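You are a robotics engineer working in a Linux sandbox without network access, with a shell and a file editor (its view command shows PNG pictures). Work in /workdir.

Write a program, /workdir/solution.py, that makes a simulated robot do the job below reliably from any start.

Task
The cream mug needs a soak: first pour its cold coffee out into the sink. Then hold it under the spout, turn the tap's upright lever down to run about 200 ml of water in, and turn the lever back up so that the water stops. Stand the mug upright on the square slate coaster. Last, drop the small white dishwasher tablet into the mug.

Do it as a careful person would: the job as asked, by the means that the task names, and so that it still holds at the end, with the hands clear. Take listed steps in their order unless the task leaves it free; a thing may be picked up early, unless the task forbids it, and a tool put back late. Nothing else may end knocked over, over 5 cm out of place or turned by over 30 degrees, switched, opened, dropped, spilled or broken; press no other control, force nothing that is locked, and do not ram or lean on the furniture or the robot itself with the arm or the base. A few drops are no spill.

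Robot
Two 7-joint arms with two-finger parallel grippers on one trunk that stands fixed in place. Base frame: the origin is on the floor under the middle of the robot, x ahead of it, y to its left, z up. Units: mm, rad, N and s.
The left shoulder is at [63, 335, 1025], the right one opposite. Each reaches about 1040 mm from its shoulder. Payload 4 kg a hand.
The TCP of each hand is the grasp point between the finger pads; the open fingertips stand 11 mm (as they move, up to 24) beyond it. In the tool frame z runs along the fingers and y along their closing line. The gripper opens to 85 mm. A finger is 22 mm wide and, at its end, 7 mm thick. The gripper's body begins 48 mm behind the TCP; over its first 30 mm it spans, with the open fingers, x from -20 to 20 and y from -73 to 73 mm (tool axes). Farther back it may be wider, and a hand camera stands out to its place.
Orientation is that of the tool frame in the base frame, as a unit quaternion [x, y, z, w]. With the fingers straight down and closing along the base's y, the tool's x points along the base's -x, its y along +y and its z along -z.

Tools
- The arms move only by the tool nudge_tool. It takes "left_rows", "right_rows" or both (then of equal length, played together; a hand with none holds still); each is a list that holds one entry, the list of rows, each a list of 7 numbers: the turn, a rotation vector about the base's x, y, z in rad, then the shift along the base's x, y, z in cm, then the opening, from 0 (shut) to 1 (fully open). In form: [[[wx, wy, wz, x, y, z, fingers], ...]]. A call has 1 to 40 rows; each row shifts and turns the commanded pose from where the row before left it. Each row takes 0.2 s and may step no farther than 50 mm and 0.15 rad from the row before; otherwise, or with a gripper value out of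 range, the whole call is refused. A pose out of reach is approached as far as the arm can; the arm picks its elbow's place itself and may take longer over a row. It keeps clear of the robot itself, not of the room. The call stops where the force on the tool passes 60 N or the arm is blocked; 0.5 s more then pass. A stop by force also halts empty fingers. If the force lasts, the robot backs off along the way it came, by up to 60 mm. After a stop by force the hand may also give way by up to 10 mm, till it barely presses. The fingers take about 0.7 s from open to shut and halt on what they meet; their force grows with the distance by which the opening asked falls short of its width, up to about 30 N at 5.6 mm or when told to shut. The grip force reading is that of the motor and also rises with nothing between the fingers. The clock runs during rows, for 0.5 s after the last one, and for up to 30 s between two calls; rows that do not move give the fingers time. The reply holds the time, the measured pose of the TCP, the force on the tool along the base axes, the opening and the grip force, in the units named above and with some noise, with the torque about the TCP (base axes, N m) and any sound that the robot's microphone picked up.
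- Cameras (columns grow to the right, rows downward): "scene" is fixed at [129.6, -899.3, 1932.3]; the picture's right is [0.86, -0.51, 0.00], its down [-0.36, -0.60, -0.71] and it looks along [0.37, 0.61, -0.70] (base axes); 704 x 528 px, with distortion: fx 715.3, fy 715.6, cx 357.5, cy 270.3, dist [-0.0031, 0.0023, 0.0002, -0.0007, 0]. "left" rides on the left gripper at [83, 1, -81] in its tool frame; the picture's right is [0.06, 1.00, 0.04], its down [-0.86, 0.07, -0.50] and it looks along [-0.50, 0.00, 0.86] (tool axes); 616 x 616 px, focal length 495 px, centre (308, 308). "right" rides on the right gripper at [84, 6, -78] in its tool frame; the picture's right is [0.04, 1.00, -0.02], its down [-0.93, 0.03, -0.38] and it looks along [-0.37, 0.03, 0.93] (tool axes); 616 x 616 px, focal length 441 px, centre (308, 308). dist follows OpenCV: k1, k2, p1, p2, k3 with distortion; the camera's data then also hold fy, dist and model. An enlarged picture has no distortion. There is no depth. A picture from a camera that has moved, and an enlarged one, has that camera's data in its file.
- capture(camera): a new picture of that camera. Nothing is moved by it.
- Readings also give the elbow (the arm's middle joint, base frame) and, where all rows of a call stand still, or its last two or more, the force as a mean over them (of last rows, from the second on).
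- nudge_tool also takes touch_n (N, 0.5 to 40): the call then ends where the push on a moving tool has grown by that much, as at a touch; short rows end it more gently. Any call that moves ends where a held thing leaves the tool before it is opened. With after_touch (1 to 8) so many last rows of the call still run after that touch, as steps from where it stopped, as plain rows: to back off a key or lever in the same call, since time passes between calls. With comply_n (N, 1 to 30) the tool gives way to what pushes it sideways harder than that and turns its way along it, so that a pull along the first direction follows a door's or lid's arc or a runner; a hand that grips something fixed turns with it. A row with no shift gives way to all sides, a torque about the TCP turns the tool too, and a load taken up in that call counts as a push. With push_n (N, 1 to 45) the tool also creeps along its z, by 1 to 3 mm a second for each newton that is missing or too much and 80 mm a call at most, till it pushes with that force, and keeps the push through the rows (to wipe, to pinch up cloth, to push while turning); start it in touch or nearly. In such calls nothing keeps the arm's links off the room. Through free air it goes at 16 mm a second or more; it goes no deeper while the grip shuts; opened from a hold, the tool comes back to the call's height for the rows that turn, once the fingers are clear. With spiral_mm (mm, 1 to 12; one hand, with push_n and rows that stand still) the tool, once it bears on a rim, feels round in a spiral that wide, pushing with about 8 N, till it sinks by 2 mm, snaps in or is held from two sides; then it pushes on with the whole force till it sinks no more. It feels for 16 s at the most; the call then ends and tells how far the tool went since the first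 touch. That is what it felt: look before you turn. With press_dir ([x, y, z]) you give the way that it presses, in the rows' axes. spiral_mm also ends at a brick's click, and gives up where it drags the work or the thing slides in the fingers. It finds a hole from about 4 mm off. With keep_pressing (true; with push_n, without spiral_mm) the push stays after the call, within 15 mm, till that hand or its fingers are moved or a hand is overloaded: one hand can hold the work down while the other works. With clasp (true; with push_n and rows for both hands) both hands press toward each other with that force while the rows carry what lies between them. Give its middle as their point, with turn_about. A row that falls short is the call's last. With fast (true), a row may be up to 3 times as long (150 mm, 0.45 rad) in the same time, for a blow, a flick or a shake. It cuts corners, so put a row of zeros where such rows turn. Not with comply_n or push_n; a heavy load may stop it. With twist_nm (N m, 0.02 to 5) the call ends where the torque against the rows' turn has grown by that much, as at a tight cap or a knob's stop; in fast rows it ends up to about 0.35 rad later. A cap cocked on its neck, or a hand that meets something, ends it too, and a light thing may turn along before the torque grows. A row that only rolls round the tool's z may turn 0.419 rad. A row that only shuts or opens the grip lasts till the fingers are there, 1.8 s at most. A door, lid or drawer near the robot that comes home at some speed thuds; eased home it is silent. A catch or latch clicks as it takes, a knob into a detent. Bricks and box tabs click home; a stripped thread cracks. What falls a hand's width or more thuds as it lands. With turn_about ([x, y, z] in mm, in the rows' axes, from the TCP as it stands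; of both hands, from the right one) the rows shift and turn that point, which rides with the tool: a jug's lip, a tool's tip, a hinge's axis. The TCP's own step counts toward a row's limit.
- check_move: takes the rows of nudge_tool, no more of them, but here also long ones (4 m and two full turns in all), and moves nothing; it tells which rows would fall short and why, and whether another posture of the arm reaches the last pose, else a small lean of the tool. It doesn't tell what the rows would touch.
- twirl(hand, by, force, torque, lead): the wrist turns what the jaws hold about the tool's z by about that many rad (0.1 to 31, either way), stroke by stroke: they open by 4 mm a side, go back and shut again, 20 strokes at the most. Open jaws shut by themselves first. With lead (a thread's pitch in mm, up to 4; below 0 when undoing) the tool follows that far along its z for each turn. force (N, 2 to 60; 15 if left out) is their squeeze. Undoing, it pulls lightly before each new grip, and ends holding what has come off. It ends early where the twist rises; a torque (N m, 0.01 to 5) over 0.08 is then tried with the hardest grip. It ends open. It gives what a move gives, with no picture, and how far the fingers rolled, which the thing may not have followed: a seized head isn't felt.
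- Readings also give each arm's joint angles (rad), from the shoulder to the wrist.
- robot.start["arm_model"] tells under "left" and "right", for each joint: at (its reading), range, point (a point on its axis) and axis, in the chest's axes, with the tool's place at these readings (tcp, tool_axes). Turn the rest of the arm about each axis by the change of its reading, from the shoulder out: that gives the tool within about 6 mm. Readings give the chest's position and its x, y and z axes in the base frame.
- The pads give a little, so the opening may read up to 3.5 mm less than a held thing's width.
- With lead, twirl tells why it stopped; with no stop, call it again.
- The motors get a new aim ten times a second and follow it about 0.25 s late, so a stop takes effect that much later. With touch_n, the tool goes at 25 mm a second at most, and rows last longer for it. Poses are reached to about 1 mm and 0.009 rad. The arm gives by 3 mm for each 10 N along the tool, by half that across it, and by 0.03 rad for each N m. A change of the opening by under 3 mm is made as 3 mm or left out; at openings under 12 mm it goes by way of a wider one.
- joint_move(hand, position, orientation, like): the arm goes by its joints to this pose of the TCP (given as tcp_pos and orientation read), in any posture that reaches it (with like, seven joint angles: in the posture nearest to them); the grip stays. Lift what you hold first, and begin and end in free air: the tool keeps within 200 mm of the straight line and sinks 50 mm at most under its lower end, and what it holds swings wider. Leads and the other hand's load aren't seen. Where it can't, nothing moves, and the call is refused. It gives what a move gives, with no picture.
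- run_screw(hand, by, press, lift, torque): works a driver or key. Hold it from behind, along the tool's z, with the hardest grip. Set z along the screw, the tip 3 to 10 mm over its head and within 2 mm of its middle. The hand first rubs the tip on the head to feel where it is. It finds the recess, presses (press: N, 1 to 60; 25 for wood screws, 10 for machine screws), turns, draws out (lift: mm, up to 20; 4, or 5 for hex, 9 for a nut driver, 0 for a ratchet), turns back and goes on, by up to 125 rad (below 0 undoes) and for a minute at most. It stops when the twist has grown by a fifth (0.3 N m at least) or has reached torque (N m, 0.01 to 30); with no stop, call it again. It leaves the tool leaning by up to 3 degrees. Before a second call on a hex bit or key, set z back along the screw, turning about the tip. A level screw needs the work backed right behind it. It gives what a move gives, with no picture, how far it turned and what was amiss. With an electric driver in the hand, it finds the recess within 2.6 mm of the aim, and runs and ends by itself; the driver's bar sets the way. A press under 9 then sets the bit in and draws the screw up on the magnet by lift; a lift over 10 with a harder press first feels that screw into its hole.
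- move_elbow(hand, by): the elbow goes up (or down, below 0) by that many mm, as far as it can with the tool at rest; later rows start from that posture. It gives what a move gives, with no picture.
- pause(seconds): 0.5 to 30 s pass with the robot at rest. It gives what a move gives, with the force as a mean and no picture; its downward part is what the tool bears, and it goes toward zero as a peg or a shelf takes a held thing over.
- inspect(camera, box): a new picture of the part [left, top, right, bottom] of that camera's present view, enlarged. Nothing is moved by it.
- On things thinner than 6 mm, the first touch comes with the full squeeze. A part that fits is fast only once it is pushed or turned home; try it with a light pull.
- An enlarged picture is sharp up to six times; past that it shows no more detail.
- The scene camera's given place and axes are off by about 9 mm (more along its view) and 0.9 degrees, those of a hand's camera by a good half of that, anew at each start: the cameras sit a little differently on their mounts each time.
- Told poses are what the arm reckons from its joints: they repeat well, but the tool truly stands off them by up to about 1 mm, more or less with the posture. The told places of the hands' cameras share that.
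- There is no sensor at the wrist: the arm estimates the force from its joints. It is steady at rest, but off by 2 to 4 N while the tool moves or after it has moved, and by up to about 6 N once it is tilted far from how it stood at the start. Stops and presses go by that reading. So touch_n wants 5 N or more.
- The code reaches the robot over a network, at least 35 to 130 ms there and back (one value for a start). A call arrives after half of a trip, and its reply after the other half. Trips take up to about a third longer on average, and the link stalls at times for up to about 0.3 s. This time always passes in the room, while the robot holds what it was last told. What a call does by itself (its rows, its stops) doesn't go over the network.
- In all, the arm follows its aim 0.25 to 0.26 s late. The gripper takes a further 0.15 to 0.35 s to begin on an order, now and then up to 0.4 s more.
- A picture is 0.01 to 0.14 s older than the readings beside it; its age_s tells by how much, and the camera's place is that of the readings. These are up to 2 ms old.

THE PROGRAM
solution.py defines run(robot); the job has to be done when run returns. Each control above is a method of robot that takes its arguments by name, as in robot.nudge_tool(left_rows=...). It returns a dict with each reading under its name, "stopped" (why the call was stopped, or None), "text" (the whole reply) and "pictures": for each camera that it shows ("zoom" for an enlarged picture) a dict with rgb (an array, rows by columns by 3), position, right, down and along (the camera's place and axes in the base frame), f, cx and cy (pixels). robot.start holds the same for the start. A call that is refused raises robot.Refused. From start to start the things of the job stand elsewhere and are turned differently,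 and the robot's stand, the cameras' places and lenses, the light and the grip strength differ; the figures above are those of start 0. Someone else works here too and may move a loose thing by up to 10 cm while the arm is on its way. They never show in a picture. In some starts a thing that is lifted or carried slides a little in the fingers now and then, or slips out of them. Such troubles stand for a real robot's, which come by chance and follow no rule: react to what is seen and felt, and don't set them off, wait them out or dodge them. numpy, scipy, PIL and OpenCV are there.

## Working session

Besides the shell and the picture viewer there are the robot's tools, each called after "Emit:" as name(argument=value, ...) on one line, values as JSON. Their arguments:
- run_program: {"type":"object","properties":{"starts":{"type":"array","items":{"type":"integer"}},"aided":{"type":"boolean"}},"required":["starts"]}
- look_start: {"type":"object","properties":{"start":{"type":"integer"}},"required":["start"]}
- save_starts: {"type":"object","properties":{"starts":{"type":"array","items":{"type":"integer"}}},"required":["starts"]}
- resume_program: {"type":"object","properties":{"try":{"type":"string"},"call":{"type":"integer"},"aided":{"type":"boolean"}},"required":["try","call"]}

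Start 0 reads:
time_s: 0.0
left_tcp_pos: [456.8, 53.4, 1174.2]
left_orientation: [0.0, 1.0, 0.0, 0.0]
left_wrist_force: [0.0, 0.0, 0.0]
left_torque: [0.0, 0.0, 0.0]
left_opening: 85.2
left_gripper_force: 0.0
left_joint angles: [0.531, 0.447, -0.154, 0.874, 0.068, 1.824, 2.491]
left_elbow: [218.8, 243.1, 1405.1]
right_tcp_pos: [405.1, -362.0, 1174.1]
right_orientation: [-0.001, 1.0, 0.0, 0.0]
right_wrist_force: [0.0, 0.0, 0.0]
right_torque: [0.0, 0.0, 0.0]
right_opening: 85.2
right_gripper_force: 0.2
right_joint angles: [1.096, 0.295, 1.644, 1.393, -0.3, 1.761, -2.646]
right_elbow: [130.1, -222.0, 1425.9]
chest position: [0.1, 0.0, 1024.8]
chest axes: [[1.0, 0.0001, 0.0], [-0.0001, 1.0, 0.0], [0.0, 0.0, 1.0]]
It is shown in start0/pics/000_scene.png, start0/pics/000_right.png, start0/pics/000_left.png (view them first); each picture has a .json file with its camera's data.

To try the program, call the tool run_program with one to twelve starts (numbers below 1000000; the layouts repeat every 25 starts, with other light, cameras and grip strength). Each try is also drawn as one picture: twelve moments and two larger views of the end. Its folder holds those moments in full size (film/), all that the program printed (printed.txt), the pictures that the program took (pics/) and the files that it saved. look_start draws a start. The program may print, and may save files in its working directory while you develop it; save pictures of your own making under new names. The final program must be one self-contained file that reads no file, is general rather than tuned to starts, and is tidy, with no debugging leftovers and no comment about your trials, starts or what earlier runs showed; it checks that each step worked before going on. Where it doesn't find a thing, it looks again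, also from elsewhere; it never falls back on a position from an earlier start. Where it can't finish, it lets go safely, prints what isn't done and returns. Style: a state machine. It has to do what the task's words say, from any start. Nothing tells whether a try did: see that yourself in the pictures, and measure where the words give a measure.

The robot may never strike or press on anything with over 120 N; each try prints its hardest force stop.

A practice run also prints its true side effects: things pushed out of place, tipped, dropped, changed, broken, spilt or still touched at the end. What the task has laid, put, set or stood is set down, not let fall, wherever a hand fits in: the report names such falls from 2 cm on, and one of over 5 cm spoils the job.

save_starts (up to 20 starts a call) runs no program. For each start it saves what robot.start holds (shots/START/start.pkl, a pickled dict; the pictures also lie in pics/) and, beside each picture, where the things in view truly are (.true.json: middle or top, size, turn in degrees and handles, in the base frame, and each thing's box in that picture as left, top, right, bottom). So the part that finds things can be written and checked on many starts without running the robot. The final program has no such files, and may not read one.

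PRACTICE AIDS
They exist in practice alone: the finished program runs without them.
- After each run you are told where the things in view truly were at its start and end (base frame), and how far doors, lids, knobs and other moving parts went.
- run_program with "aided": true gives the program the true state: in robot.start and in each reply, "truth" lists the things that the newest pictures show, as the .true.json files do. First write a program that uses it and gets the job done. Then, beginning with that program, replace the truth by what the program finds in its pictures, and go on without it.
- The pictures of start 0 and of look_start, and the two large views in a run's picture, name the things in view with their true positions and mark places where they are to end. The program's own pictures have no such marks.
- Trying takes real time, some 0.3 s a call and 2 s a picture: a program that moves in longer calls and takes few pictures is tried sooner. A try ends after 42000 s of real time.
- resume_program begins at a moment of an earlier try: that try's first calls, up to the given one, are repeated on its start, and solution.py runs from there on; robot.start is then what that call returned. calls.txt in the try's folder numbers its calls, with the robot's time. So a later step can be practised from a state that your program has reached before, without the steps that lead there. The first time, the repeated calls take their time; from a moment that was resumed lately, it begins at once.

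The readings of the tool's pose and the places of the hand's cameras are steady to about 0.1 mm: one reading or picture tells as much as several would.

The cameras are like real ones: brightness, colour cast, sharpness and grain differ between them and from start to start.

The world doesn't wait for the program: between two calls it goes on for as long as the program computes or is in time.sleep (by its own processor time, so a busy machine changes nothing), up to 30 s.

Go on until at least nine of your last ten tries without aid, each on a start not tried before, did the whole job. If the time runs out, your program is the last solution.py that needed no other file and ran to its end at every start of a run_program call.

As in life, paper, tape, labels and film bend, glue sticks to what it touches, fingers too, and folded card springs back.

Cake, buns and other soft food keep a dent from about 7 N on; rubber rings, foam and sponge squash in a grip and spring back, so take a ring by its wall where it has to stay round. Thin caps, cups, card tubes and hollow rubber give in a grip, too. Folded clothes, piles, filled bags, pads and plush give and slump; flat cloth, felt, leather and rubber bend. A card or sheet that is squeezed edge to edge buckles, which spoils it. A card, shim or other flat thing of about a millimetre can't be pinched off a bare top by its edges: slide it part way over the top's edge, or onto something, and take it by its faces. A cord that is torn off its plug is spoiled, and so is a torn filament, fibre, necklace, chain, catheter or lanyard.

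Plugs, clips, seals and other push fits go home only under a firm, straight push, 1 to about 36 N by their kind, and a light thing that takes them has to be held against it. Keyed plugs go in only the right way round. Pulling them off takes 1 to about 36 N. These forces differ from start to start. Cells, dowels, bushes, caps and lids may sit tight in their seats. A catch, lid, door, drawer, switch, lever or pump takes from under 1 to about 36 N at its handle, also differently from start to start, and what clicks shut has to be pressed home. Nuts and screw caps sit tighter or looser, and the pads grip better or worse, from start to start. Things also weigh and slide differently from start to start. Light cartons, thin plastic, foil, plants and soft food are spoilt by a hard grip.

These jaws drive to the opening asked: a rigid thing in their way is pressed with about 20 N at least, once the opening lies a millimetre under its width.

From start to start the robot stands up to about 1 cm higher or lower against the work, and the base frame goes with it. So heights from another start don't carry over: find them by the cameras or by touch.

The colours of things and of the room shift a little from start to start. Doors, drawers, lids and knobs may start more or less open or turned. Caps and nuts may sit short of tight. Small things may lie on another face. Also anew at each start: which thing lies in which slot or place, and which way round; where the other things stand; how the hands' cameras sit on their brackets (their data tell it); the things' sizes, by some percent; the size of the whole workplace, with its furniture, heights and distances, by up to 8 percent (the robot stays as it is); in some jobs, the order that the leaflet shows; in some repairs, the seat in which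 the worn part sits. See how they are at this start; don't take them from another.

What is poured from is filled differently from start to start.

```bash
cd /workdir; ls -laR . | head -50; cat start0/pics/*.json; nproc; free -g; python3 -c "import cv2, scipy, numpy; print(cv2.__version__, scipy.__version__, numpy.__version__)"
```

```text
.:
total 16
drwxr-xr-x  4 agent agent 4096 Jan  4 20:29 .
drwxr-xr-x 22 root  root  4096 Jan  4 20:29 ..
drwxr-xr-x  2 agent agent 4096 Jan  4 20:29 pics
drwxr-xr-x  3 agent agent 4096 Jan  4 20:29 start0

./pics:
total 8
drwxr-xr-x 2 agent agent 4096 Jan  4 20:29 .
drwxr-xr-x 4 agent agent 4096 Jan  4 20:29 ..

./start0:
total 12
drwxr-xr-x 3 agent agent 4096 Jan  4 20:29 .
drwxr-xr-x 4 agent agent 4096 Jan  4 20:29 ..
drwxr-xr-x 2 agent agent 4096 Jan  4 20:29 pics

./start0/pics:
total 1576
drwxr-xr-x 2 agent agent   4096 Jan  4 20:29 .
drwxr-xr-x 3 agent agent   4096 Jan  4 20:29 ..
-rw-r--r-- 1 agent agent    196 Jan  1  1970 000_left.json
-rw-r--r-- 1 agent agent 526620 Jan  1  1970 000_left.png
-rw-r--r-- 1 agent agent    197 Jan  1  1970 000_right.json
-rw-r--r-- 1 agent agent 499851 Jan  1  1970 000_right.png
-rw-r--r-- 1 agent agent    275 Jan  1  1970 000_scene.json
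-rw-r--r-- 1 agent agent 560168 Jan  1  1970 000_scene.png
{"position": [373.0, 53.4, 1254.7], "right": [-0.0606, 0.9975, -0.0366], "down": [0.8625, 0.0707, 0.501], "along": [0.5023, -0.0012, -0.8647], "f": 494.8, "cx": 308.0, "cy": 308.0, "age_s": 0.026}{"position": [320.0, -357.3, 1252.8], "right": [-0.0453, 0.9989, 0.0169], "down": [0.9267, 0.0357, 0.3742], "along": [0.3732, 0.0326, -0.9271], "f": 440.7, "cx": 308.0, "cy": 308.0, "age_s": 0.048}{"position": [129.6, -899.3, 1932.3], "right": [0.8587, -0.5125, 0.0], "down": [-0.3596, -0.6025, -0.7125], "along": [0.3652, 0.6118, -0.7016], "f": 715.3, "cx": 357.5, "cy": 270.3, "fy": 715.6, "dist": [-0.0031, 0.0023, 0.0002, -0.0007, 0], "model": "radial", "age_s": 0.04}2
               total        used        free      shared  buff/cache   available
Mem:               3           0           3           0           0           3
Swap:              0           0           0
4.12.0 1.16.1 2.3.5
```

View /workdir/start0/pics/000_scene.png

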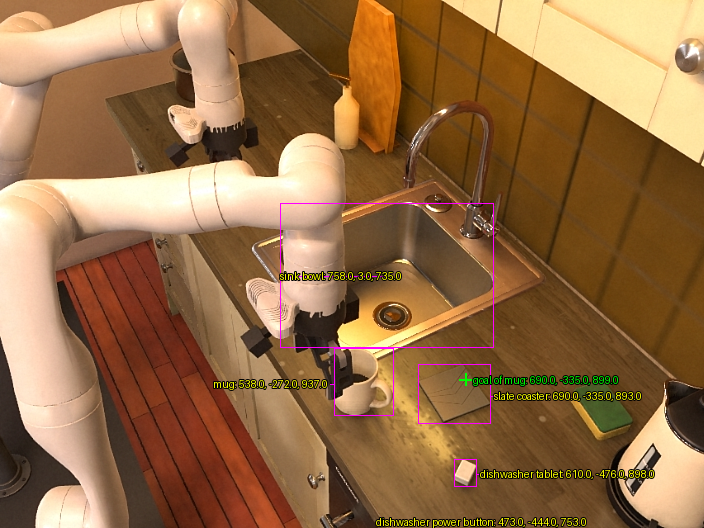

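View /workdir/start0/pics/000_right.png

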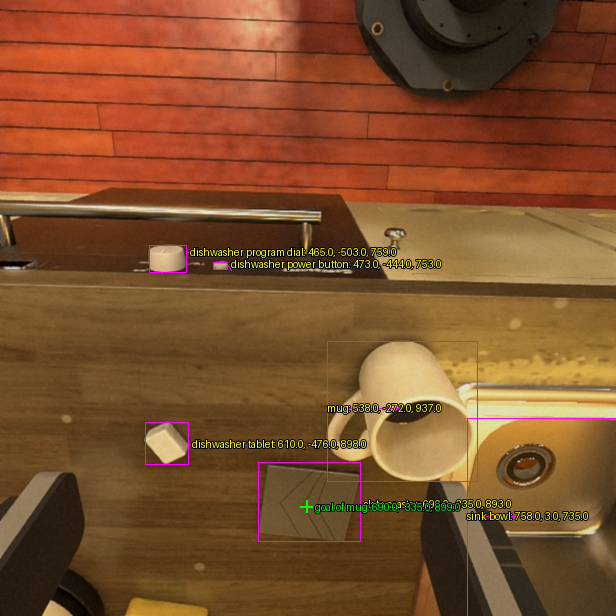

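View /workdir/start0/pics/000_left.png

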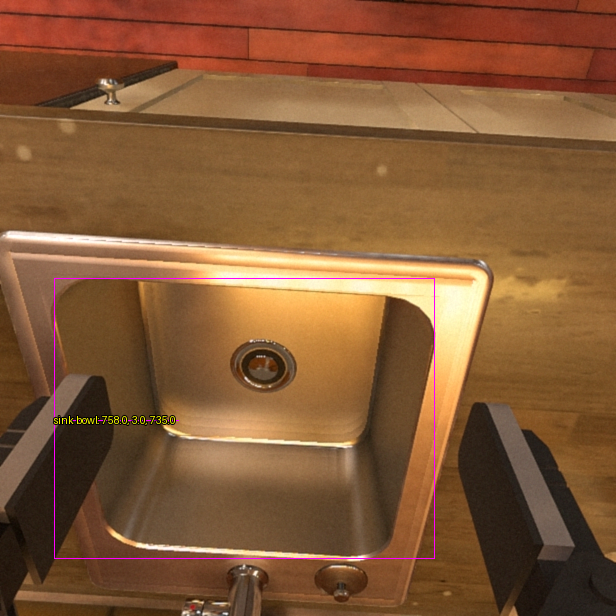

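Emit:
save_starts(starts=[0,1,2,3,4,5,6,7,8,9,10,11])

```text
shots/0: start.pkl, pics/000_scene.true.json, pics/000_right.true.json, pics/000_left.true.json
shots/1: start.pkl, pics/000_scene.true.json, pics/000_right.true.json, pics/000_left.true.json
shots/2: start.pkl, pics/000_scene.true.json, pics/000_right.true.json, pics/000_left.true.json
shots/3: start.pkl, pics/000_scene.true.json, pics/000_right.true.json, pics/000_left.true.json
shots/4: start.pkl, pics/000_scene.true.json, pics/000_right.true.json, pics/000_left.true.json
shots/5: start.pkl, pics/000_scene.true.json, pics/000_right.true.json, pics/000_left.true.json
shots/6: start.pkl, pics/000_scene.true.json, pics/000_right.true.json, pics/000_left.true.json
shots/7: start.pkl, pics/000_scene.true.json, pics/000_right.true.json, pics/000_left.true.json
shots/8: start.pkl, pics/000_scene.true.json, pics/000_right.true.json, pics/000_left.true.json
shots/9: start.pkl, pics/000_scene.true.json, pics/000_right.true.json, pics/000_left.true.json
shots/10: start.pkl, pics/000_scene.true.json, pics/000_right.true.json, pics/000_left.true.json
shots/11: start.pkl, pics/000_scene.true.json, pics/000_right.true.json, pics/000_left.true.json
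```

Emit:
look_start(start=1)

```text
time_s: 0.0
left_tcp_pos: [373.7, 41.5, 1243.3]
left_orientation: [0.0, 1.0, 0.0, 0.0]
left_wrist_force: [0.0, 0.0, 0.0]
left_torque: [0.0, 0.0, 0.0]
left_opening: 85.3
left_gripper_force: 0.2
left_joint angles: [0.717, 0.342, -0.044, 0.798, 0.016, 2.002, 2.389]
left_elbow: [170.2, 241.0, 1421.1]
right_tcp_pos: [387.0, -248.8, 1173.0]
right_orientation: [0.001, 1.0, -0.001, -0.001]
right_wrist_force: [0.0, 0.0, 0.0]
right_torque: [0.0, 0.0, 0.0]
right_opening: 85.3
right_gripper_force: 0.0
right_joint angles: [2.22, -0.469, 1.323, 1.419, 0.469, 1.82, 2.339]
right_elbow: [180.2, -471.0, 1403.0]
chest position: [-0.1, 0.1, 1024.8]
chest axes: [[1.0, 0.0002, 0.0], [-0.0002, 1.0, 0.0], [0.0, 0.0, 1.0]]
pictures: runs/002_start1/pics/000_scene.png, runs/002_start1/pics/000_right.png, runs/002_start1/pics/000_left.png
```

```bash
cd /workdir; ls . shots runs; cat shots/0/pics/*.true.json; python3 -c "
import pickle
d=pickle.load(open('shots/0/start.pkl','rb'))
for k,v in d.items():
    if k!='pictures': print(k, v)
for k,v in d['pictures'].items(): print(k,{a:(b if a!='rgb' else b.shape) for a,b in v.items()})
"
```

```text
.:
pics
runs
shots
start0

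runs:
002_start1

shots:
0
1
10
11
2
3
4
5
6
7
8
9
{"time_s": 0.0, "things": [{"name": "mug", "centre": [538.0, -272.0, 937.0], "size": [114.0, 77.0, 93.0], "yaw": -64.0, "tilt": 0, "foot_top_z": [890.0, 983.0], "handles": [[562.0, -319.0, 944.0]]}, {"name": "sink bowl", "centre": [758.0, 3.0, 735.0], "size": [340.0, 374.0, 310.0], "yaw": -89.0, "tilt": 0, "foot_top_z": [580.0, 890.0], "box": [54, 278, 434, 558]}, {"name": "slate coaster", "centre": [690.0, -335.0, 893.0], "size": [96.0, 96.0, 6.0], "yaw": -96.0, "tilt": 0, "foot_top_z": [890.0, 896.0]}, {"name": "dishwasher tablet", "centre": [610.0, -476.0, 898.0], "size": [26.0, 35.0, 16.0], "yaw": -59.0, "tilt": 0, "foot_top_z": [890.0, 906.0]}, {"name": "dishwasher power button", "centre": [473.0, -444.0, 753.0], "handles": [[471.0, -444.0, 753.0]], "moves": "slides", "axis": [1.0, 0.01, 0.0], "now": -0.0, "shut_open": [0.0, 2.0]}, {"name": "dishwasher program dial", "centre": [465.0, -503.0, 759.0], "handles": [[462.0, -503.0, 759.0]], "moves": "turns", "axis": [1.0, 0.01, 0.0], "pivot": [476.0, -503.0, 759.0], "now": 0.0, "shut_open": [0.0, 240.0]}]}{"time_s": 0.0, "things": [{"name": "mug", "centre": [538.0, -272.0, 937.0], "size": [114.0, 77.0, 93.0], "yaw": -64.0, "tilt": 0, "foot_top_z": [890.0, 983.0], "handles": [[562.0, -319.0, 944.0]], "box": [327, 341, 477, 481]}, {"name": "sink bowl", "centre": [758.0, 3.0, 735.0], "size": [340.0, 374.0, 310.0], "yaw": -89.0, "tilt": 0, "foot_top_z": [580.0, 890.0], "box": [467, 418, 616, 616]}, {"name": "slate coaster", "centre": [690.0, -335.0, 893.0], "size": [96.0, 96.0, 6.0], "yaw": -96.0, "tilt": 0, "foot_top_z": [890.0, 896.0], "box": [258, 462, 360, 541]}, {"name": "dishwasher tablet", "centre": [610.0, -476.0, 898.0], "size": [26.0, 35.0, 16.0], "yaw": -59.0, "tilt":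 0, "foot_top_z": [890.0, 906.0], "box": [145, 422, 188, 464]}, {"name": "dishwasher power button", "centre": [473.0, -444.0, 753.0], "handles": [[471.0, -444.0, 753.0]], "moves": "slides", "axis": [1.0, 0.01, 0.0], "now": -0.0, "shut_open": [0.0, 2.0], "box": [213, 262, 227, 269]}, {"name": "dishwasher program dial", "centre": [465.0, -503.0, 759.0], "handles": [[462.0, -503.0, 759.0]], "moves": "turns", "axis": [1.0, 0.01, 0.0], "pivot": [476.0, -503.0, 759.0], "now": 0.0, "shut_open": [0.0, 240.0], "box": [149, 245, 186, 272]}]}{"time_s": 0.0, "things": [{"name": "mug", "centre": [538.0, -272.0, 937.0], "size": [114.0, 77.0, 93.0], "yaw": -64.0, "tilt": 0, "foot_top_z": [890.0, 983.0], "handles": [[562.0, -319.0, 944.0]], "box": [334, 348, 393, 415]}, {"name": "sink bowl", "centre": [758.0, 3.0, 735.0], "size": [340.0, 374.0, 310.0], "yaw": -89.0, "tilt": 0, "foot_top_z": [580.0, 890.0], "box": [280, 203, 493, 347]}, {"name": "slate coaster", "centre": [690.0, -335.0, 893.0], "size": [96.0, 96.0, 6.0], "yaw": -96.0, "tilt": 0, "foot_top_z": [890.0, 896.0], "box": [418, 364, 490, 423]}, {"name": "dishwasher tablet", "centre": [610.0, -476.0, 898.0], "size": [26.0, 35.0, 16.0], "yaw": -59.0, "tilt": 0, "foot_top_z": [890.0, 906.0], "box": [454, 459, 476, 486]}, {"name": "dishwasher power button", "centre": [473.0, -444.0, 753.0], "handles": [[471.0, -444.0, 753.0]], "moves": "slides", "axis": [1.0, 0.01, 0.0], "now": -0.0, "shut_open": [0.0, 2.0], "box": [376, 533, 383, 541]}, {"name": "dishwasher program dial", "centre": [465.0, -503.0, 759.0], "handles": [[462.0, -503.0, 759.0]], "moves": "turns", "axis": [1.0, 0.01, 0.0], "pivot": [476.0, -503.0, 759.0], "now": 0.0, "shut_open": [0.0, 240.0]}]}stopped None
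text time_s: 0.0
left_tcp_pos: [456.8, 53.4, 1174.2]
left_orientation: [0.0, 1.0, 0.0, 0.0]
left_wrist_force: [0.0, 0.0, 0.0]
left_torque: [0.0, 0.0, 0.0]
left_opening: 85.2
left_gripper_force: 0.0
left_joint angles: [0.531, 0.447, -0.154, 0.874, 0.068, 1.824, 2.491]
left_elbow: [218.8, 243.1, 1405.1]
right_tcp_pos: [405.1, -362.0, 1174.1]
right_orientation: [-0.001, 1.0, 0.0, 0.0]
right_wrist_force: [0.0, 0.0, 0.0]
right_torque: [0.0, 0.0, 0.0]
right_opening: 85.2
right_gripper_force: 0.2
right_joint angles: [1.096, 0.295, 1.644, 1.393, -0.3, 1.761, -2.646]
right_elbow: [130.1, -222.0, 1425.9]
chest position: [0.1, 0.0, 1024.8]
chest axes: [[1.0, 0.0001, 0.0], [-0.0001, 1.0, 0.0], [0.0, 0.0, 1.0]]
time_s 0.0
left_tcp_pos [456.8, 53.4, 1174.2]
left_orientation [0.0, 1.0, 0.0, 0.0]
left_wrist_force [0.0, 0.0, 0.0]
left_torque [0.0, 0.0, 0.0]
left_opening 85.2
left_gripper_force 0.0
left_joint angles [0.531, 0.447, -0.154, 0.874, 0.068, 1.824, 2.491]
left_elbow [218.8, 243.1, 1405.1]
right_tcp_pos [405.1, -362.0, 1174.1]
right_orientation [-0.001, 1.0, 0.0, 0.0]
right_wrist_force [0.0, 0.0, 0.0]
right_torque [0.0, 0.0, 0.0]
right_opening 85.2
right_gripper_force 0.2
right_joint angles [1.096, 0.295, 1.644, 1.393, -0.3, 1.761, -2.646]
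right_elbow [130.1, -222.0, 1425.9]
chest position [0.1, 0.0, 1024.8]
chest axes [[1.0, 0.0001, 0.0], [-0.0001, 1.0, 0.0], [0.0, 0.0, 1.0]]
arm_model {'left': {'at': [0.52988, 0.4468, -0.15341, 0.87493, 0.06824, 1.82387, 2.48989], 'range': [[-3.05433, 3.05433], [-2.19911, 2.19911], [-3.05433, 3.05433], [0.03491, 2.53073], [-3.05433, 3.05433], [-2.04204, 2.04204], [-3.05433, 3.05433]], 'point': [[60.0, 330.0, -128.4], [62.7, 334.6, 0.0], [144.4, 294.2, 189.7], [218.9, 243.3, 379.9], [375.4, 115.9, 432.5], [456.8, 53.6, 459.0], [456.7, 53.5, 291.6]], 'axis': [[0.0, 0.0, -1.0], [0.5054, 0.8629, 0.0], [0.3728, -0.2184, 0.9019], [0.6184, 0.7831, -0.066], [0.7699, -0.5869, 0.2504], [0.6063, 0.7953, -0.0001], [-0.0001, 0.0, -1.0]], 'slides': [False, False, False, False, False, False, False], 'tcp': [456.7, 53.5, 149.5], 'tool_axes': [[-1.0, -0.0004, 0.0001], [-0.0004, 1.0, 0.0], [-0.0001, 0.0, -1.0]]}, 'right': {'at': [1.09589, 0.29461, 1.64393, 1.39225, -0.29967, 1.76191, -2.64662], 'range': [[-3.05433, 3.05433], [-2.19911, 2.19911], [-3.05433, 3.05433], [0.03491, 2.53073], [-3.05433, 3.05433], [-2.04204, 2.04204], [-3.05433, 3.05433]], 'point': [[60.0, -330.0, -128.4], [64.8, -332.5, 0.0], [98.4, -281.0, 201.3], [129.5, -221.5, 400.8], [313.0, -313.1, 438.7], [404.7, -362.1, 458.9], [404.9, -362.0, 291.5]], 'axis': [[0.0, 0.0, 1.0], [-0.8893, 0.4573, 0.0], [-0.1328, -0.2582, -0.9569], [0.5014, 0.8153, -0.2896], [-0.8649, 0.4642, -0.1908], [0.4729, 0.8811, 0.0001], [-0.0008, 0.0003, 1.0]], 'slides': [False, False, False, False, False, False, False], 'tcp': [405.0, -362.0, 149.4], 'tool_axes': [[-1.0, -0.0024, -0.0008], [-0.0024, 1.0, -0.0003], [0.0008, -0.0003, -1.0]]}}
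scene {'position': array([ 129.6, -899.3, 1932.3]), 'right': array([ 0.8587, -0.5125,  0.    ]), 'down': array([-0.3596, -0.6025, -0.7125]), 'along': array([ 0.3652,  0.6118, -0.7016]), 'f': 715.3, 'cx': 357.5, 'cy': 270.3, 'fy': 715.6, 'dist': array([-0.0031,  0.0023,  0.0002, -0.0007,  0.    ]), 'model': 'radial', 'age_s': 0.04, 'rgb': (528, 704, 3)}
right {'position': array([ 320. , -357.3, 1252.8]), 'right': array([-0.0453,  0.9989,  0.0169]), 'down': array([0.9267, 0.0357, 0.3742]), 'along': array([ 0.3732,  0.0326, -0.9271]), 'f': 440.7, 'cx': 308.0, 'cy': 308.0, 'age_s': 0.048, 'rgb': (616, 616, 3)}
left {'position': array([ 373. ,   53.4, 1254.7]), 'right': array([-0.0606,  0.9975, -0.0366]), 'down': array([0.8625, 0.0707, 0.501 ]), 'along': array([ 0.5023, -0.0012, -0.8647]), 'f': 494.8, 'cx': 308.0, 'cy': 308.0, 'age_s': 0.026, 'rgb': (616, 616, 3)}
```

View /workdir/runs/002_start1/pics/000_scene.png

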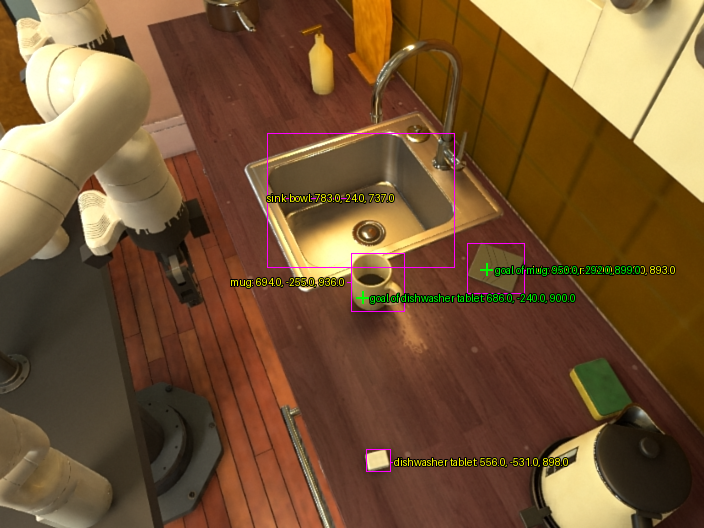

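```bash
cd /workdir; mkdir -p dev; cat > dev/mont.py <<'E'
import sys, cv2, numpy as np
def mont(files, cols, out, scale=1.0):
    ims=[cv2.imread(f) if isinstance(f,str) else f for f in files]
    h=max(i.shape[0] for i in ims); w=max(i.shape[1] for i in ims)
    rows=(len(ims)+cols-1)//cols
    M=np.zeros((rows*h,cols*w,3),np.uint8)
    for k,i in enumerate(ims):
        M[(k//cols)*h:(k//cols)*h+i.shape[0],(k%cols)*w:(k%cols)*w+i.shape[1]]=i
    if scale!=1: M=cv2.resize(M,None,fx=scale,fy=scale,interpolation=cv2.INTER_AREA)
    cv2.imwrite(out,M)
if __name__=='__main__':
    mont(sys.argv[4:],int(sys.argv[2]),sys.argv[1],float(sys.argv[3]))
E
python3 dev/mont.py dev/m.png 4 0.7 $(for i in 0 1 2 3 4 5 6 7 8 9 10 11; do echo shots/$i/pics/000_scene.png; done)
python3 - <<'E'
import json,pickle
for s in range(12):
    T={}
    for c in ['scene','left','right']:
        for t in json.load(open(f'shots/{s}/pics/000_{c}.true.json'))['things']: T[t['name']]=t
    d=pickle.load(open(f'shots/{s}/start.pkl','rb'))
    print(s, d['left_tcp_pos'], d['right_tcp_pos'], d['pictures']['scene']['position'], [round(d['pictures'][c]['f']) for c in ['scene','left','right']])
    for n,t in T.items():
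        if 'dishwasher p' in n: continue
        print('   ',n,{k:v for k,v in t.items() if k not in('name','box','tilt')})
E
```

```text
0 [456.8, 53.4, 1174.2] [405.1, -362.0, 1174.1] [ 129.6 -899.3 1932.3] [715, 495, 441]
    mug {'centre': [538.0, -272.0, 937.0], 'size': [114.0, 77.0, 93.0], 'yaw': -64.0, 'foot_top_z': [890.0, 983.0], 'handles': [[562.0, -319.0, 944.0]]}
    sink bowl {'centre': [758.0, 3.0, 735.0], 'size': [340.0, 374.0, 310.0], 'yaw': -89.0, 'foot_top_z': [580.0, 890.0]}
    slate coaster {'centre': [690.0, -335.0, 893.0], 'size': [96.0, 96.0, 6.0], 'yaw': -96.0, 'foot_top_z': [890.0, 896.0]}
    dishwasher tablet {'centre': [610.0, -476.0, 898.0], 'size': [26.0, 35.0, 16.0], 'yaw': -59.0, 'foot_top_z': [890.0, 906.0]}
1 [373.7, 41.5, 1243.3] [387.0, -248.8, 1173.0] [ 446.6 -722.3 1783.2] [512, 452, 446]
    mug {'centre': [694.0, -255.0, 936.0], 'size': [112.0, 76.0, 92.0], 'yaw': -61.0, 'foot_top_z': [890.0, 983.0], 'handles': [[719.0, -300.0, 944.0]]}
    sink bowl {'centre': [783.0, 24.0, 737.0], 'size': [336.0, 370.0, 307.0], 'yaw': -91.0, 'foot_top_z': [584.0, 890.0]}
    slate coaster {'centre': [950.0, -292.0, 893.0], 'size': [95.0, 95.0, 6.0], 'yaw': -51.0, 'foot_top_z': [890.0, 896.0]}
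    dishwasher tablet {'centre': [556.0, -531.0, 898.0], 'size': [25.0, 35.0, 16.0], 'yaw': -102.0, 'foot_top_z': [890.0, 906.0]}
2 [375.4, 28.8, 1222.0] [343.1, -306.6, 1221.6] [ 117.9 -681.1 2129.6] [675, 477, 524]
    mug {'centre': [562.0, -210.0, 984.0], 'size': [118.0, 79.0, 97.0], 'yaw': -89.0, 'foot_top_z': [932.0, 1035.0], 'handles': [[563.0, -265.0, 988.0]]}
    sink bowl {'centre': [752.0, 38.0, 774.0], 'size': [352.0, 388.0, 321.0], 'yaw': -92.0, 'foot_top_z': [613.0, 934.0]}
    slate coaster {'centre': [731.0, -428.0, 937.0], 'size': [100.0, 100.0, 6.0], 'yaw': -123.0, 'foot_top_z': [934.0, 941.0]}
    dishwasher tablet {'centre': [557.0, -542.0, 943.0], 'size': [26.0, 37.0, 16.0], 'yaw': 71.0, 'foot_top_z': [934.0, 951.0]}
3 [366.0, 86.3, 1196.1] [341.6, -156.8, 1196.2] [ 632.6 -826.5 1679.5] [508, 448, 508]
    mug {'centre': [674.0, -147.0, 958.0], 'size': [116.0, 78.0, 95.0], 'yaw': -59.0, 'foot_top_z': [910.0, 1005.0], 'handles': [[701.0, -194.0, 966.0]]}
    sink bowl {'centre': [761.0, 129.0, 752.0], 'size': [346.0, 381.0, 316.0], 'yaw': -84.0, 'foot_top_z': [594.0, 910.0]}
    slate coaster {'centre': [853.0, -277.0, 913.0], 'size': [98.0, 98.0, 6.0], 'yaw': -152.0, 'foot_top_z': [910.0, 916.0]}
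    dishwasher tablet {'centre': [755.0, -477.0, 918.0], 'size': [26.0, 36.0, 16.0], 'yaw': -136.0, 'foot_top_z': [910.0, 926.0]}
4 [372.7, 53.8, 1165.8] [254.6, -621.2, 1198.1] [ 294.6  664.1 2050.2] [715, 502, 455]
    mug {'centre': [657.0, -414.0, 928.0], 'size': [113.0, 76.0, 93.0], 'yaw': 78.0, 'foot_top_z': [882.0, 974.0], 'handles': [[667.0, -362.0, 936.0]]}
    sink bowl {'centre': [771.0, 90.0, 727.0], 'size': [338.0, 372.0, 309.0], 'yaw': -88.0, 'foot_top_z': [573.0, 882.0]}
    slate coaster {'centre': [861.0, -225.0, 885.0], 'size': [96.0, 96.0, 6.0], 'yaw': 139.0, 'foot_top_z': [882.0, 887.0]}
    dishwasher tablet {'centre': [731.0, -413.0, 889.0], 'size': [25.0, 35.0, 16.0], 'yaw': -106.0, 'foot_top_z': [882.0, 897.0]}
    dishwasher tablet tray {'centre': [562.0, -692.0, 891.0], 'size': [166.0, 68.0, 20.0], 'yaw': -86.0, 'foot_top_z': [882.0, 901.0]}
5 [352.2, 295.8, 1205.5] [459.1, -17.4, 1205.6] [ 564.6 -611.2 2084.5] [685, 429, 489]
    mug {'centre': [743.0, 28.0, 966.0], 'size': [118.0, 79.0, 96.0], 'yaw': 18.0, 'foot_top_z': [918.0, 1015.0], 'handles': [[795.0, 45.0, 975.0]]}
    sink bowl {'centre': [572.0, 485.0, 758.0], 'size': [352.0, 387.0, 321.0], 'yaw': -50.0, 'foot_top_z': [597.0, 918.0]}
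    slate coaster {'centre': [775.0, 284.0, 921.0], 'size': [99.0, 99.0, 6.0], 'yaw': 32.0, 'foot_top_z': [918.0, 924.0]}
    dishwasher tablet {'centre': [892.0, -166.0, 926.0], 'size': [26.0, 37.0, 16.0], 'yaw': -141.0, 'foot_top_z': [918.0, 934.0]}
    tap spout {'centre': [693.0, 587.0, 1195.0], 'handles': [[606.0, 513.0, 1157.0]], 'moves': 'turns', 'axis': [0.0, 0.0, 1.0], 'pivot': [753.0, 638.0, 1012.0], 'now': 0.0, 'shut_open': [0.0, 60.0]}
6 [323.7, 327.0, 1205.1] [459.3, -19.7, 1205.1] [ 742.1 -431.3 1568.6] [584, 422, 448]
    mug {'centre': [682.0, 82.0, 966.0], 'size': [118.0, 79.0, 96.0], 'yaw': -161.0, 'foot_top_z': [917.0, 1014.0], 'handles': [[630.0, 65.0, 974.0]]}
    sink bowl {'centre': [554.0, 558.0, 757.0], 'size': [352.0, 387.0, 321.0], 'yaw': -47.0, 'foot_top_z': [597.0, 917.0]}
    slate coaster {'centre': [827.0, 285.0, 920.0], 'size': [100.0, 100.0, 6.0], 'yaw': -61.0, 'foot_top_z': [917.0, 924.0]}
    dishwasher tablet {'centre': [831.0, 65.0, 926.0], 'size': [26.0, 37.0, 16.0], 'yaw': 96.0, 'foot_top_z': [917.0, 934.0]}
7 [321.1, 328.4, 1217.8] [379.4, -472.7, 1218.2] [1182.7 -658.7 1644.8] [521, 517, 476]
    mug {'centre': [956.0, -59.0, 978.0], 'size': [119.0, 80.0, 98.0], 'yaw': -84.0, 'foot_top_z': [929.0, 1027.0], 'handles': [[962.0, -113.0, 987.0]]}
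    sink bowl {'centre': [610.0, 468.0, 767.0], 'size': [356.0, 392.0, 325.0], 'yaw': -43.0, 'foot_top_z': [605.0, 929.0]}
    slate coaster {'centre': [876.0, 304.0, 933.0], 'size': [101.0, 101.0, 6.0], 'yaw': -128.0, 'foot_top_z': [929.0, 936.0]}
    dishwasher tablet {'centre': [774.0, 216.0, 938.0], 'size': [27.0, 37.0, 16.0], 'yaw': -165.0, 'foot_top_z': [929.0, 946.0]}
8 [370.6, 63.6, 1179.7] [333.0, -175.9, 1218.2] [ 647.1 -900.9 1527. ] [547, 450, 456]
    mug {'centre': [639.0, -170.0, 942.0], 'size': [114.0, 77.0, 94.0], 'yaw': 151.0, 'foot_top_z': [895.0, 989.0], 'handles': [[593.0, -144.0, 950.0]]}
    sink bowl {'centre': [762.0, 104.0, 740.0], 'size': [341.0, 375.0, 311.0], 'yaw': -83.0, 'foot_top_z': [584.0, 895.0]}
    slate coaster {'centre': [682.0, -430.0, 898.0], 'size': [96.0, 96.0, 6.0], 'yaw': 98.0, 'foot_top_z': [895.0, 901.0]}
    dishwasher tablet {'centre': [590.0, -310.0, 903.0], 'size': [26.0, 35.0, 16.0], 'yaw': 135.0, 'foot_top_z': [895.0, 911.0]}
9 [300.9, 348.5, 1234.0] [459.5, -8.0, 1210.5] [1012.6 -452.7 2116.9] [664, 444, 481]
    mug {'centre': [682.0, 22.0, 972.0], 'size': [118.0, 79.0, 97.0], 'yaw': -33.0, 'foot_top_z': [924.0, 1020.0], 'handles': [[728.0, -7.0, 980.0]]}
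    sink bowl {'centre': [555.0, 571.0, 763.0], 'size': [353.0, 388.0, 322.0], 'yaw': -47.0, 'foot_top_z': [602.0, 924.0]}
    slate coaster {'centre': [775.0, 186.0, 927.0], 'size': [100.0, 100.0, 6.0], 'yaw': -166.0, 'foot_top_z': [924.0, 930.0]}
    dishwasher tablet {'centre': [885.0, -60.0, 932.0], 'size': [26.0, 37.0, 16.0], 'yaw': -163.0, 'foot_top_z': [924.0, 940.0]}
10 [371.7, 57.2, 1212.4] [343.2, -306.2, 1212.4] [ 338.9 -534.2 1817.8] [512, 466, 470]
    mug {'centre': [658.0, -394.0, 973.0], 'size': [118.0, 80.0, 97.0], 'yaw': -150.0, 'foot_top_z': [925.0, 1021.0], 'handles': [[611.0, -422.0, 981.0]]}
    sink bowl {'centre': [750.0, 2.0, 763.0], 'size': [354.0, 389.0, 322.0], 'yaw': -92.0, 'foot_top_z': [602.0, 925.0]}
    slate coaster {'centre': [853.0, -361.0, 928.0], 'size': [100.0, 100.0, 6.0], 'yaw': -89.0, 'foot_top_z': [925.0, 931.0]}
    dishwasher tablet {'centre': [443.0, -363.0, 933.0], 'size': [27.0, 37.0, 16.0], 'yaw': -54.0, 'foot_top_z': [925.0, 941.0]}
11 [310.5, 338.8, 1216.4] [375.6, 15.7, 1216.3] [ 676.4 -127.1 1894.9] [625, 490, 452]
    mug {'centre': [702.0, 341.0, 977.0], 'size': [119.0, 80.0, 98.0], 'yaw': 95.0, 'foot_top_z': [928.0, 1026.0], 'handles': [[698.0, 396.0, 985.0]]}
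    sink bowl {'centre': [484.0, 584.0, 765.0], 'size': [356.0, 392.0, 325.0], 'yaw': -41.0, 'foot_top_z': [603.0, 928.0]}
    slate coaster {'centre': [838.0, 506.0, 931.0], 'size': [101.0, 101.0, 6.0], 'yaw': -99.0, 'foot_top_z': [928.0, 934.0]}
    dishwasher tablet {'centre': [617.0, 172.0, 936.0], 'size': [27.0, 37.0, 16.0], 'yaw': 76.0, 'foot_top_z': [928.0, 944.0]}
```

View /workdir/dev/m.png

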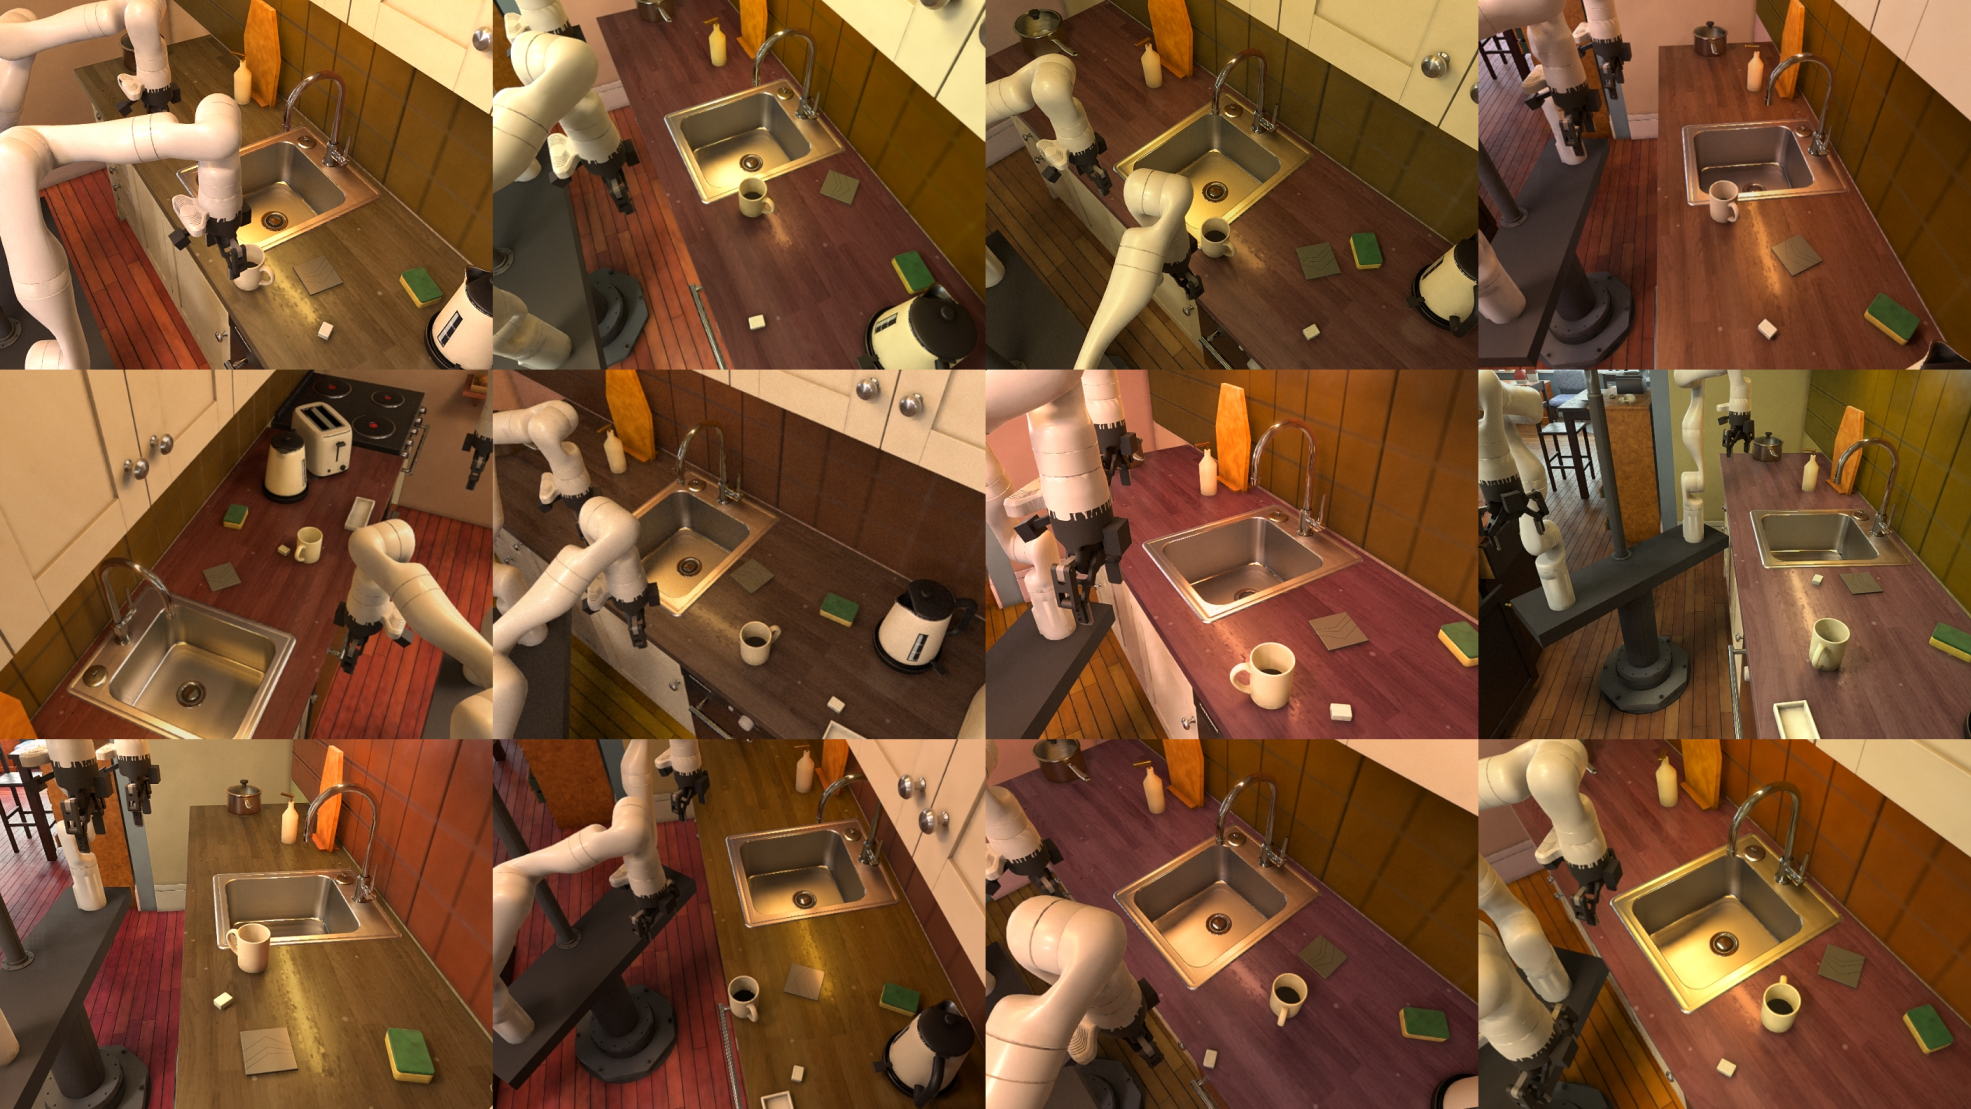

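Emit:
save_starts(starts=[12,13,14,15,16,17,18,19,20,21,22,23,24,25,26,30])

```text
shots/12: start.pkl, pics/000_scene.true.json, pics/000_right.true.json, pics/000_left.true.json
shots/13: start.pkl, pics/000_scene.true.json, pics/000_right.true.json, pics/000_left.true.json
shots/14: start.pkl, pics/000_scene.true.json, pics/000_right.true.json, pics/000_left.true.json
shots/15: start.pkl, pics/000_scene.true.json, pics/000_right.true.json, pics/000_left.true.json
shots/16: start.pkl, pics/000_scene.true.json, pics/000_right.true.json, pics/000_left.true.json
shots/17: start.pkl, pics/000_scene.true.json, pics/000_right.true.json, pics/000_left.true.json
shots/18: start.pkl, pics/000_scene.true.json, pics/000_right.true.json, pics/000_left.true.json
shots/19: start.pkl, pics/000_scene.true.json, pics/000_right.true.json, pics/000_left.true.json
shots/20: start.pkl, pics/000_scene.true.json, pics/000_right.true.json, pics/000_left.true.json
shots/21: start.pkl, pics/000_scene.true.json, pics/000_right.true.json, pics/000_left.true.json
shots/22: start.pkl, pics/000_scene.true.json, pics/000_right.true.json, pics/000_left.true.json
shots/23: start.pkl, pics/000_scene.true.json, pics/000_right.true.json, pics/000_left.true.json
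shots/24: start.pkl, pics/000_scene.true.json, pics/000_right.true.json, pics/000_left.true.json
shots/25: start.pkl, pics/000_scene.true.json, pics/000_right.true.json, pics/000_left.true.json
shots/26: start.pkl, pics/000_scene.true.json, pics/000_right.true.json, pics/000_left.true.json
shots/30: start.pkl, pics/000_scene.true.json, pics/000_right.true.json, pics/000_left.true.json
```

```bash
cd /workdir; python3 dev/mont.py dev/m.png 4 0.7 $(for i in 12 13 14 15 16 17 18 19 20 21 22 23 24 25 26 30; do echo shots/$i/pics/000_scene.png; done)
cat > dev/tr.py <<'E'
import json,pickle
def truth(s):
    T={}
    for c in ['scene','left','right']:
        for t in json.load(open(f'/workdir/shots/{s}/pics/000_{c}.true.json'))['things']: T[t['name']]=t
    return T
def start(s): return pickle.load(open(f'/workdir/shots/{s}/start.pkl','rb'))
E
cd dev; python3 - <<'E'
from tr import *
import numpy as np
for s in list(range(27))+[30]:
    T=truth(s); d=start(s)
    k=T['sink bowl']; a=np.radians(k['yaw']+90); c=np.array(k['centre'][:2]); R=np.array([[np.cos(a),np.sin(a)],[-np.sin(a),np.cos(a)]])
    f=lambda p:(R@(np.array(p[:2])-c)).round().astype(int).tolist()
    print(s,'sink',k['centre'][:2],k['yaw']+90,'top',k['foot_top_z'][1],'sz',k['size'][0],'| robot',f([0,0]),end=' ')
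    for n,m in [('mug','mug'),('slate coaster','co'),('dishwasher tablet','tab'),('dishwasher tablet tray','tray')]:
        if n in T: print(m,f(T[n]['centre']),round((T[n]['yaw']-k['yaw']-90+180)%360-180) if m=='mug' else '',end=' ')
    print([ (n,t) for n,t in T.items() if n not in ['mug','sink bowl','slate coaster'] and 'dishw' not in n])
E
```

```text
0 sink [758.0, 3.0] 1.0 top 890.0 sz 340.0 | robot [-758, 10] mug [-225, -271] -65 co [-74, -337]  tab [-156, -476]  []
1 sink [783.0, 24.0] -1.0 top 890.0 sz 336.0 | robot [-782, -38] mug [-84, -281] -60 co [172, -313]  tab [-217, -559]  []
2 sink [752.0, 38.0] -2.0 top 934.0 sz 352.0 | robot [-750, -64] mug [-181, -254] -87 co [-5, -466]  tab [-175, -586]  []
3 sink [761.0, 129.0] 6.0 top 910.0 sz 346.0 | robot [-770, -49] mug [-115, -265] -65 co [49, -413]  tab [-69, -602]  []
4 sink [771.0, 90.0] 2.0 top 882.0 sz 338.0 | robot [-774, -63] mug [-132, -500] 76 co [79, -318]  tab [-58, -501]  tray [-236, -774]  []
5 sink [572.0, 485.0] 40.0 top 918.0 sz 352.0 | robot [-750, -4] mug [-163, -460] -22 co [26, -284]  tab [-173, -704]  [('tap spout', {'name': 'tap spout', 'centre': [693.0, 587.0, 1195.0], 'handles': [[606.0, 513.0, 1157.0]], 'moves': 'turns', 'axis': [0.0, 0.0, 1.0], 'pivot': [753.0, 638.0, 1012.0], 'now': 0.0, 'shut_open': [0.0, 60.0]})]
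6 sink [554.0, 558.0] 43.0 top 917.0 sz 352.0 | robot [-786, -30] mug [-231, -435] 156 co [13, -386]  tab [-134, -549]  []
7 sink [610.0, 468.0] 47.0 top 929.0 sz 356.0 | robot [-758, 127] mug [-149, -612] -131 co [61, -306]  tab [-72, -292]  []
8 sink [762.0, 104.0] 7.0 top 895.0 sz 341.0 | robot [-769, -10] mug [-155, -257] 144 co [-144, -520]  tab [-221, -390]  []
9 sink [555.0, 571.0] 43.0 top 924.0 sz 353.0 | robot [-795, -39] mug [-282, -488] -76 co [-102, -432]  tab [-189, -687]  []
10 sink [750.0, 2.0] -2.0 top 925.0 sz 354.0 | robot [-749, -28] mug [-78, -399] -148 co [116, -359]  tab [-294, -375]  []
11 sink [484.0, 584.0] 49.0 top 928.0 sz 356.0 | robot [-758, -18] mug [-40, -324] 46 co [173, -318]  tab [-224, -371]  []
12 sink [662.0, -419.0] -38.0 top 929.0 sz 354.0 | robot [-780, -77] mug [28, -270] -38 co [67, -495]  tab [-215, -249]  []
13 sink [760.0, -81.0] -5.0 top 918.0 sz 346.0 | robot [-764, 14] mug [-198, -322] 94 co [214, -324]  tab [92, -467]  []
14 sink [764.0, 21.0] 1.0 top 911.0 sz 346.0 | robot [-764, -8] mug [-218, -293] -107 co [-42, -412]  tab [-195, -477]  []
15 sink [768.0, 95.0] 6.0 top 917.0 sz 346.0 | robot [-774, -14] mug [-235, -278] -41 co [16, -442]  tab [-179, -516]  []
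16 sink [619.0, 436.0] 41.0 top 900.0 sz 346.0 | robot [-753, 77] mug [-178, -460] 78 co [19, -365]  tab [-41, -481]  []
17 sink [777.0, 76.0] 1.0 top 881.0 sz 336.0 | robot [-778, -62] mug [-217, -330] 33 co [104, -437]  tab [-249, -601]  []
18 sink [758.0, 64.0] 5.0 top 925.0 sz 353.0 | robot [-761, 2] mug [-111, -510] -167 co [-32, -313]  tab [-248, -305]  []
19 sink [735.0, 14.0] 3.0 top 891.0 sz 338.0 | robot [-735, 24] mug [-154, -412] 76 co [38, -317]  tab [-272, -468]  tray [-230, -771]  []
20 sink [760.0, -66.0] -7.0 top 894.0 sz 340.0 | robot [-762, -27] mug [-110, -257] -42 co [19, -381]  tab [-31, -525]  []
21 sink [750.0, 46.0] 5.0 top 883.0 sz 336.0 | robot [-751, 20] mug [-177, -454] 150 co [-7, -378]  tab [-108, -320]  []
22 sink [745.0, 26.0] 1.0 top 887.0 sz 336.0 | robot [-745, -13] mug [-180, -539] -174 co [145, -359]  tab [-188, -315]  []
23 sink [284.0, 798.0] 52.0 top 902.0 sz 340.0 | robot [-804, -268] mug [-248, -426] 15 co [233, -340]  tab [-99, -421]  []
24 sink [612.0, 454.0] 43.0 top 929.0 sz 353.0 | robot [-757, 85] mug [-234, -342] 105 co [45, -289]  tab [-77, -514]  []
25 sink [758.0, 3.0] 1.0 top 890.0 sz 340.0 | robot [-758, 10] mug [-225, -271] -65 co [-74, -337]  tab [-156, -476]  []
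26 sink [783.0, 24.0] -1.0 top 890.0 sz 336.0 | robot [-782, -38] mug [-84, -281] -60 co [172, -313]  tab [-218, -559]  []
30 sink [572.0, 485.0] 40.0 top 918.0 sz 352.0 | robot [-750, -4] mug [-163, -460] -22 co [26, -284]  tab [-173, -704]  []
```

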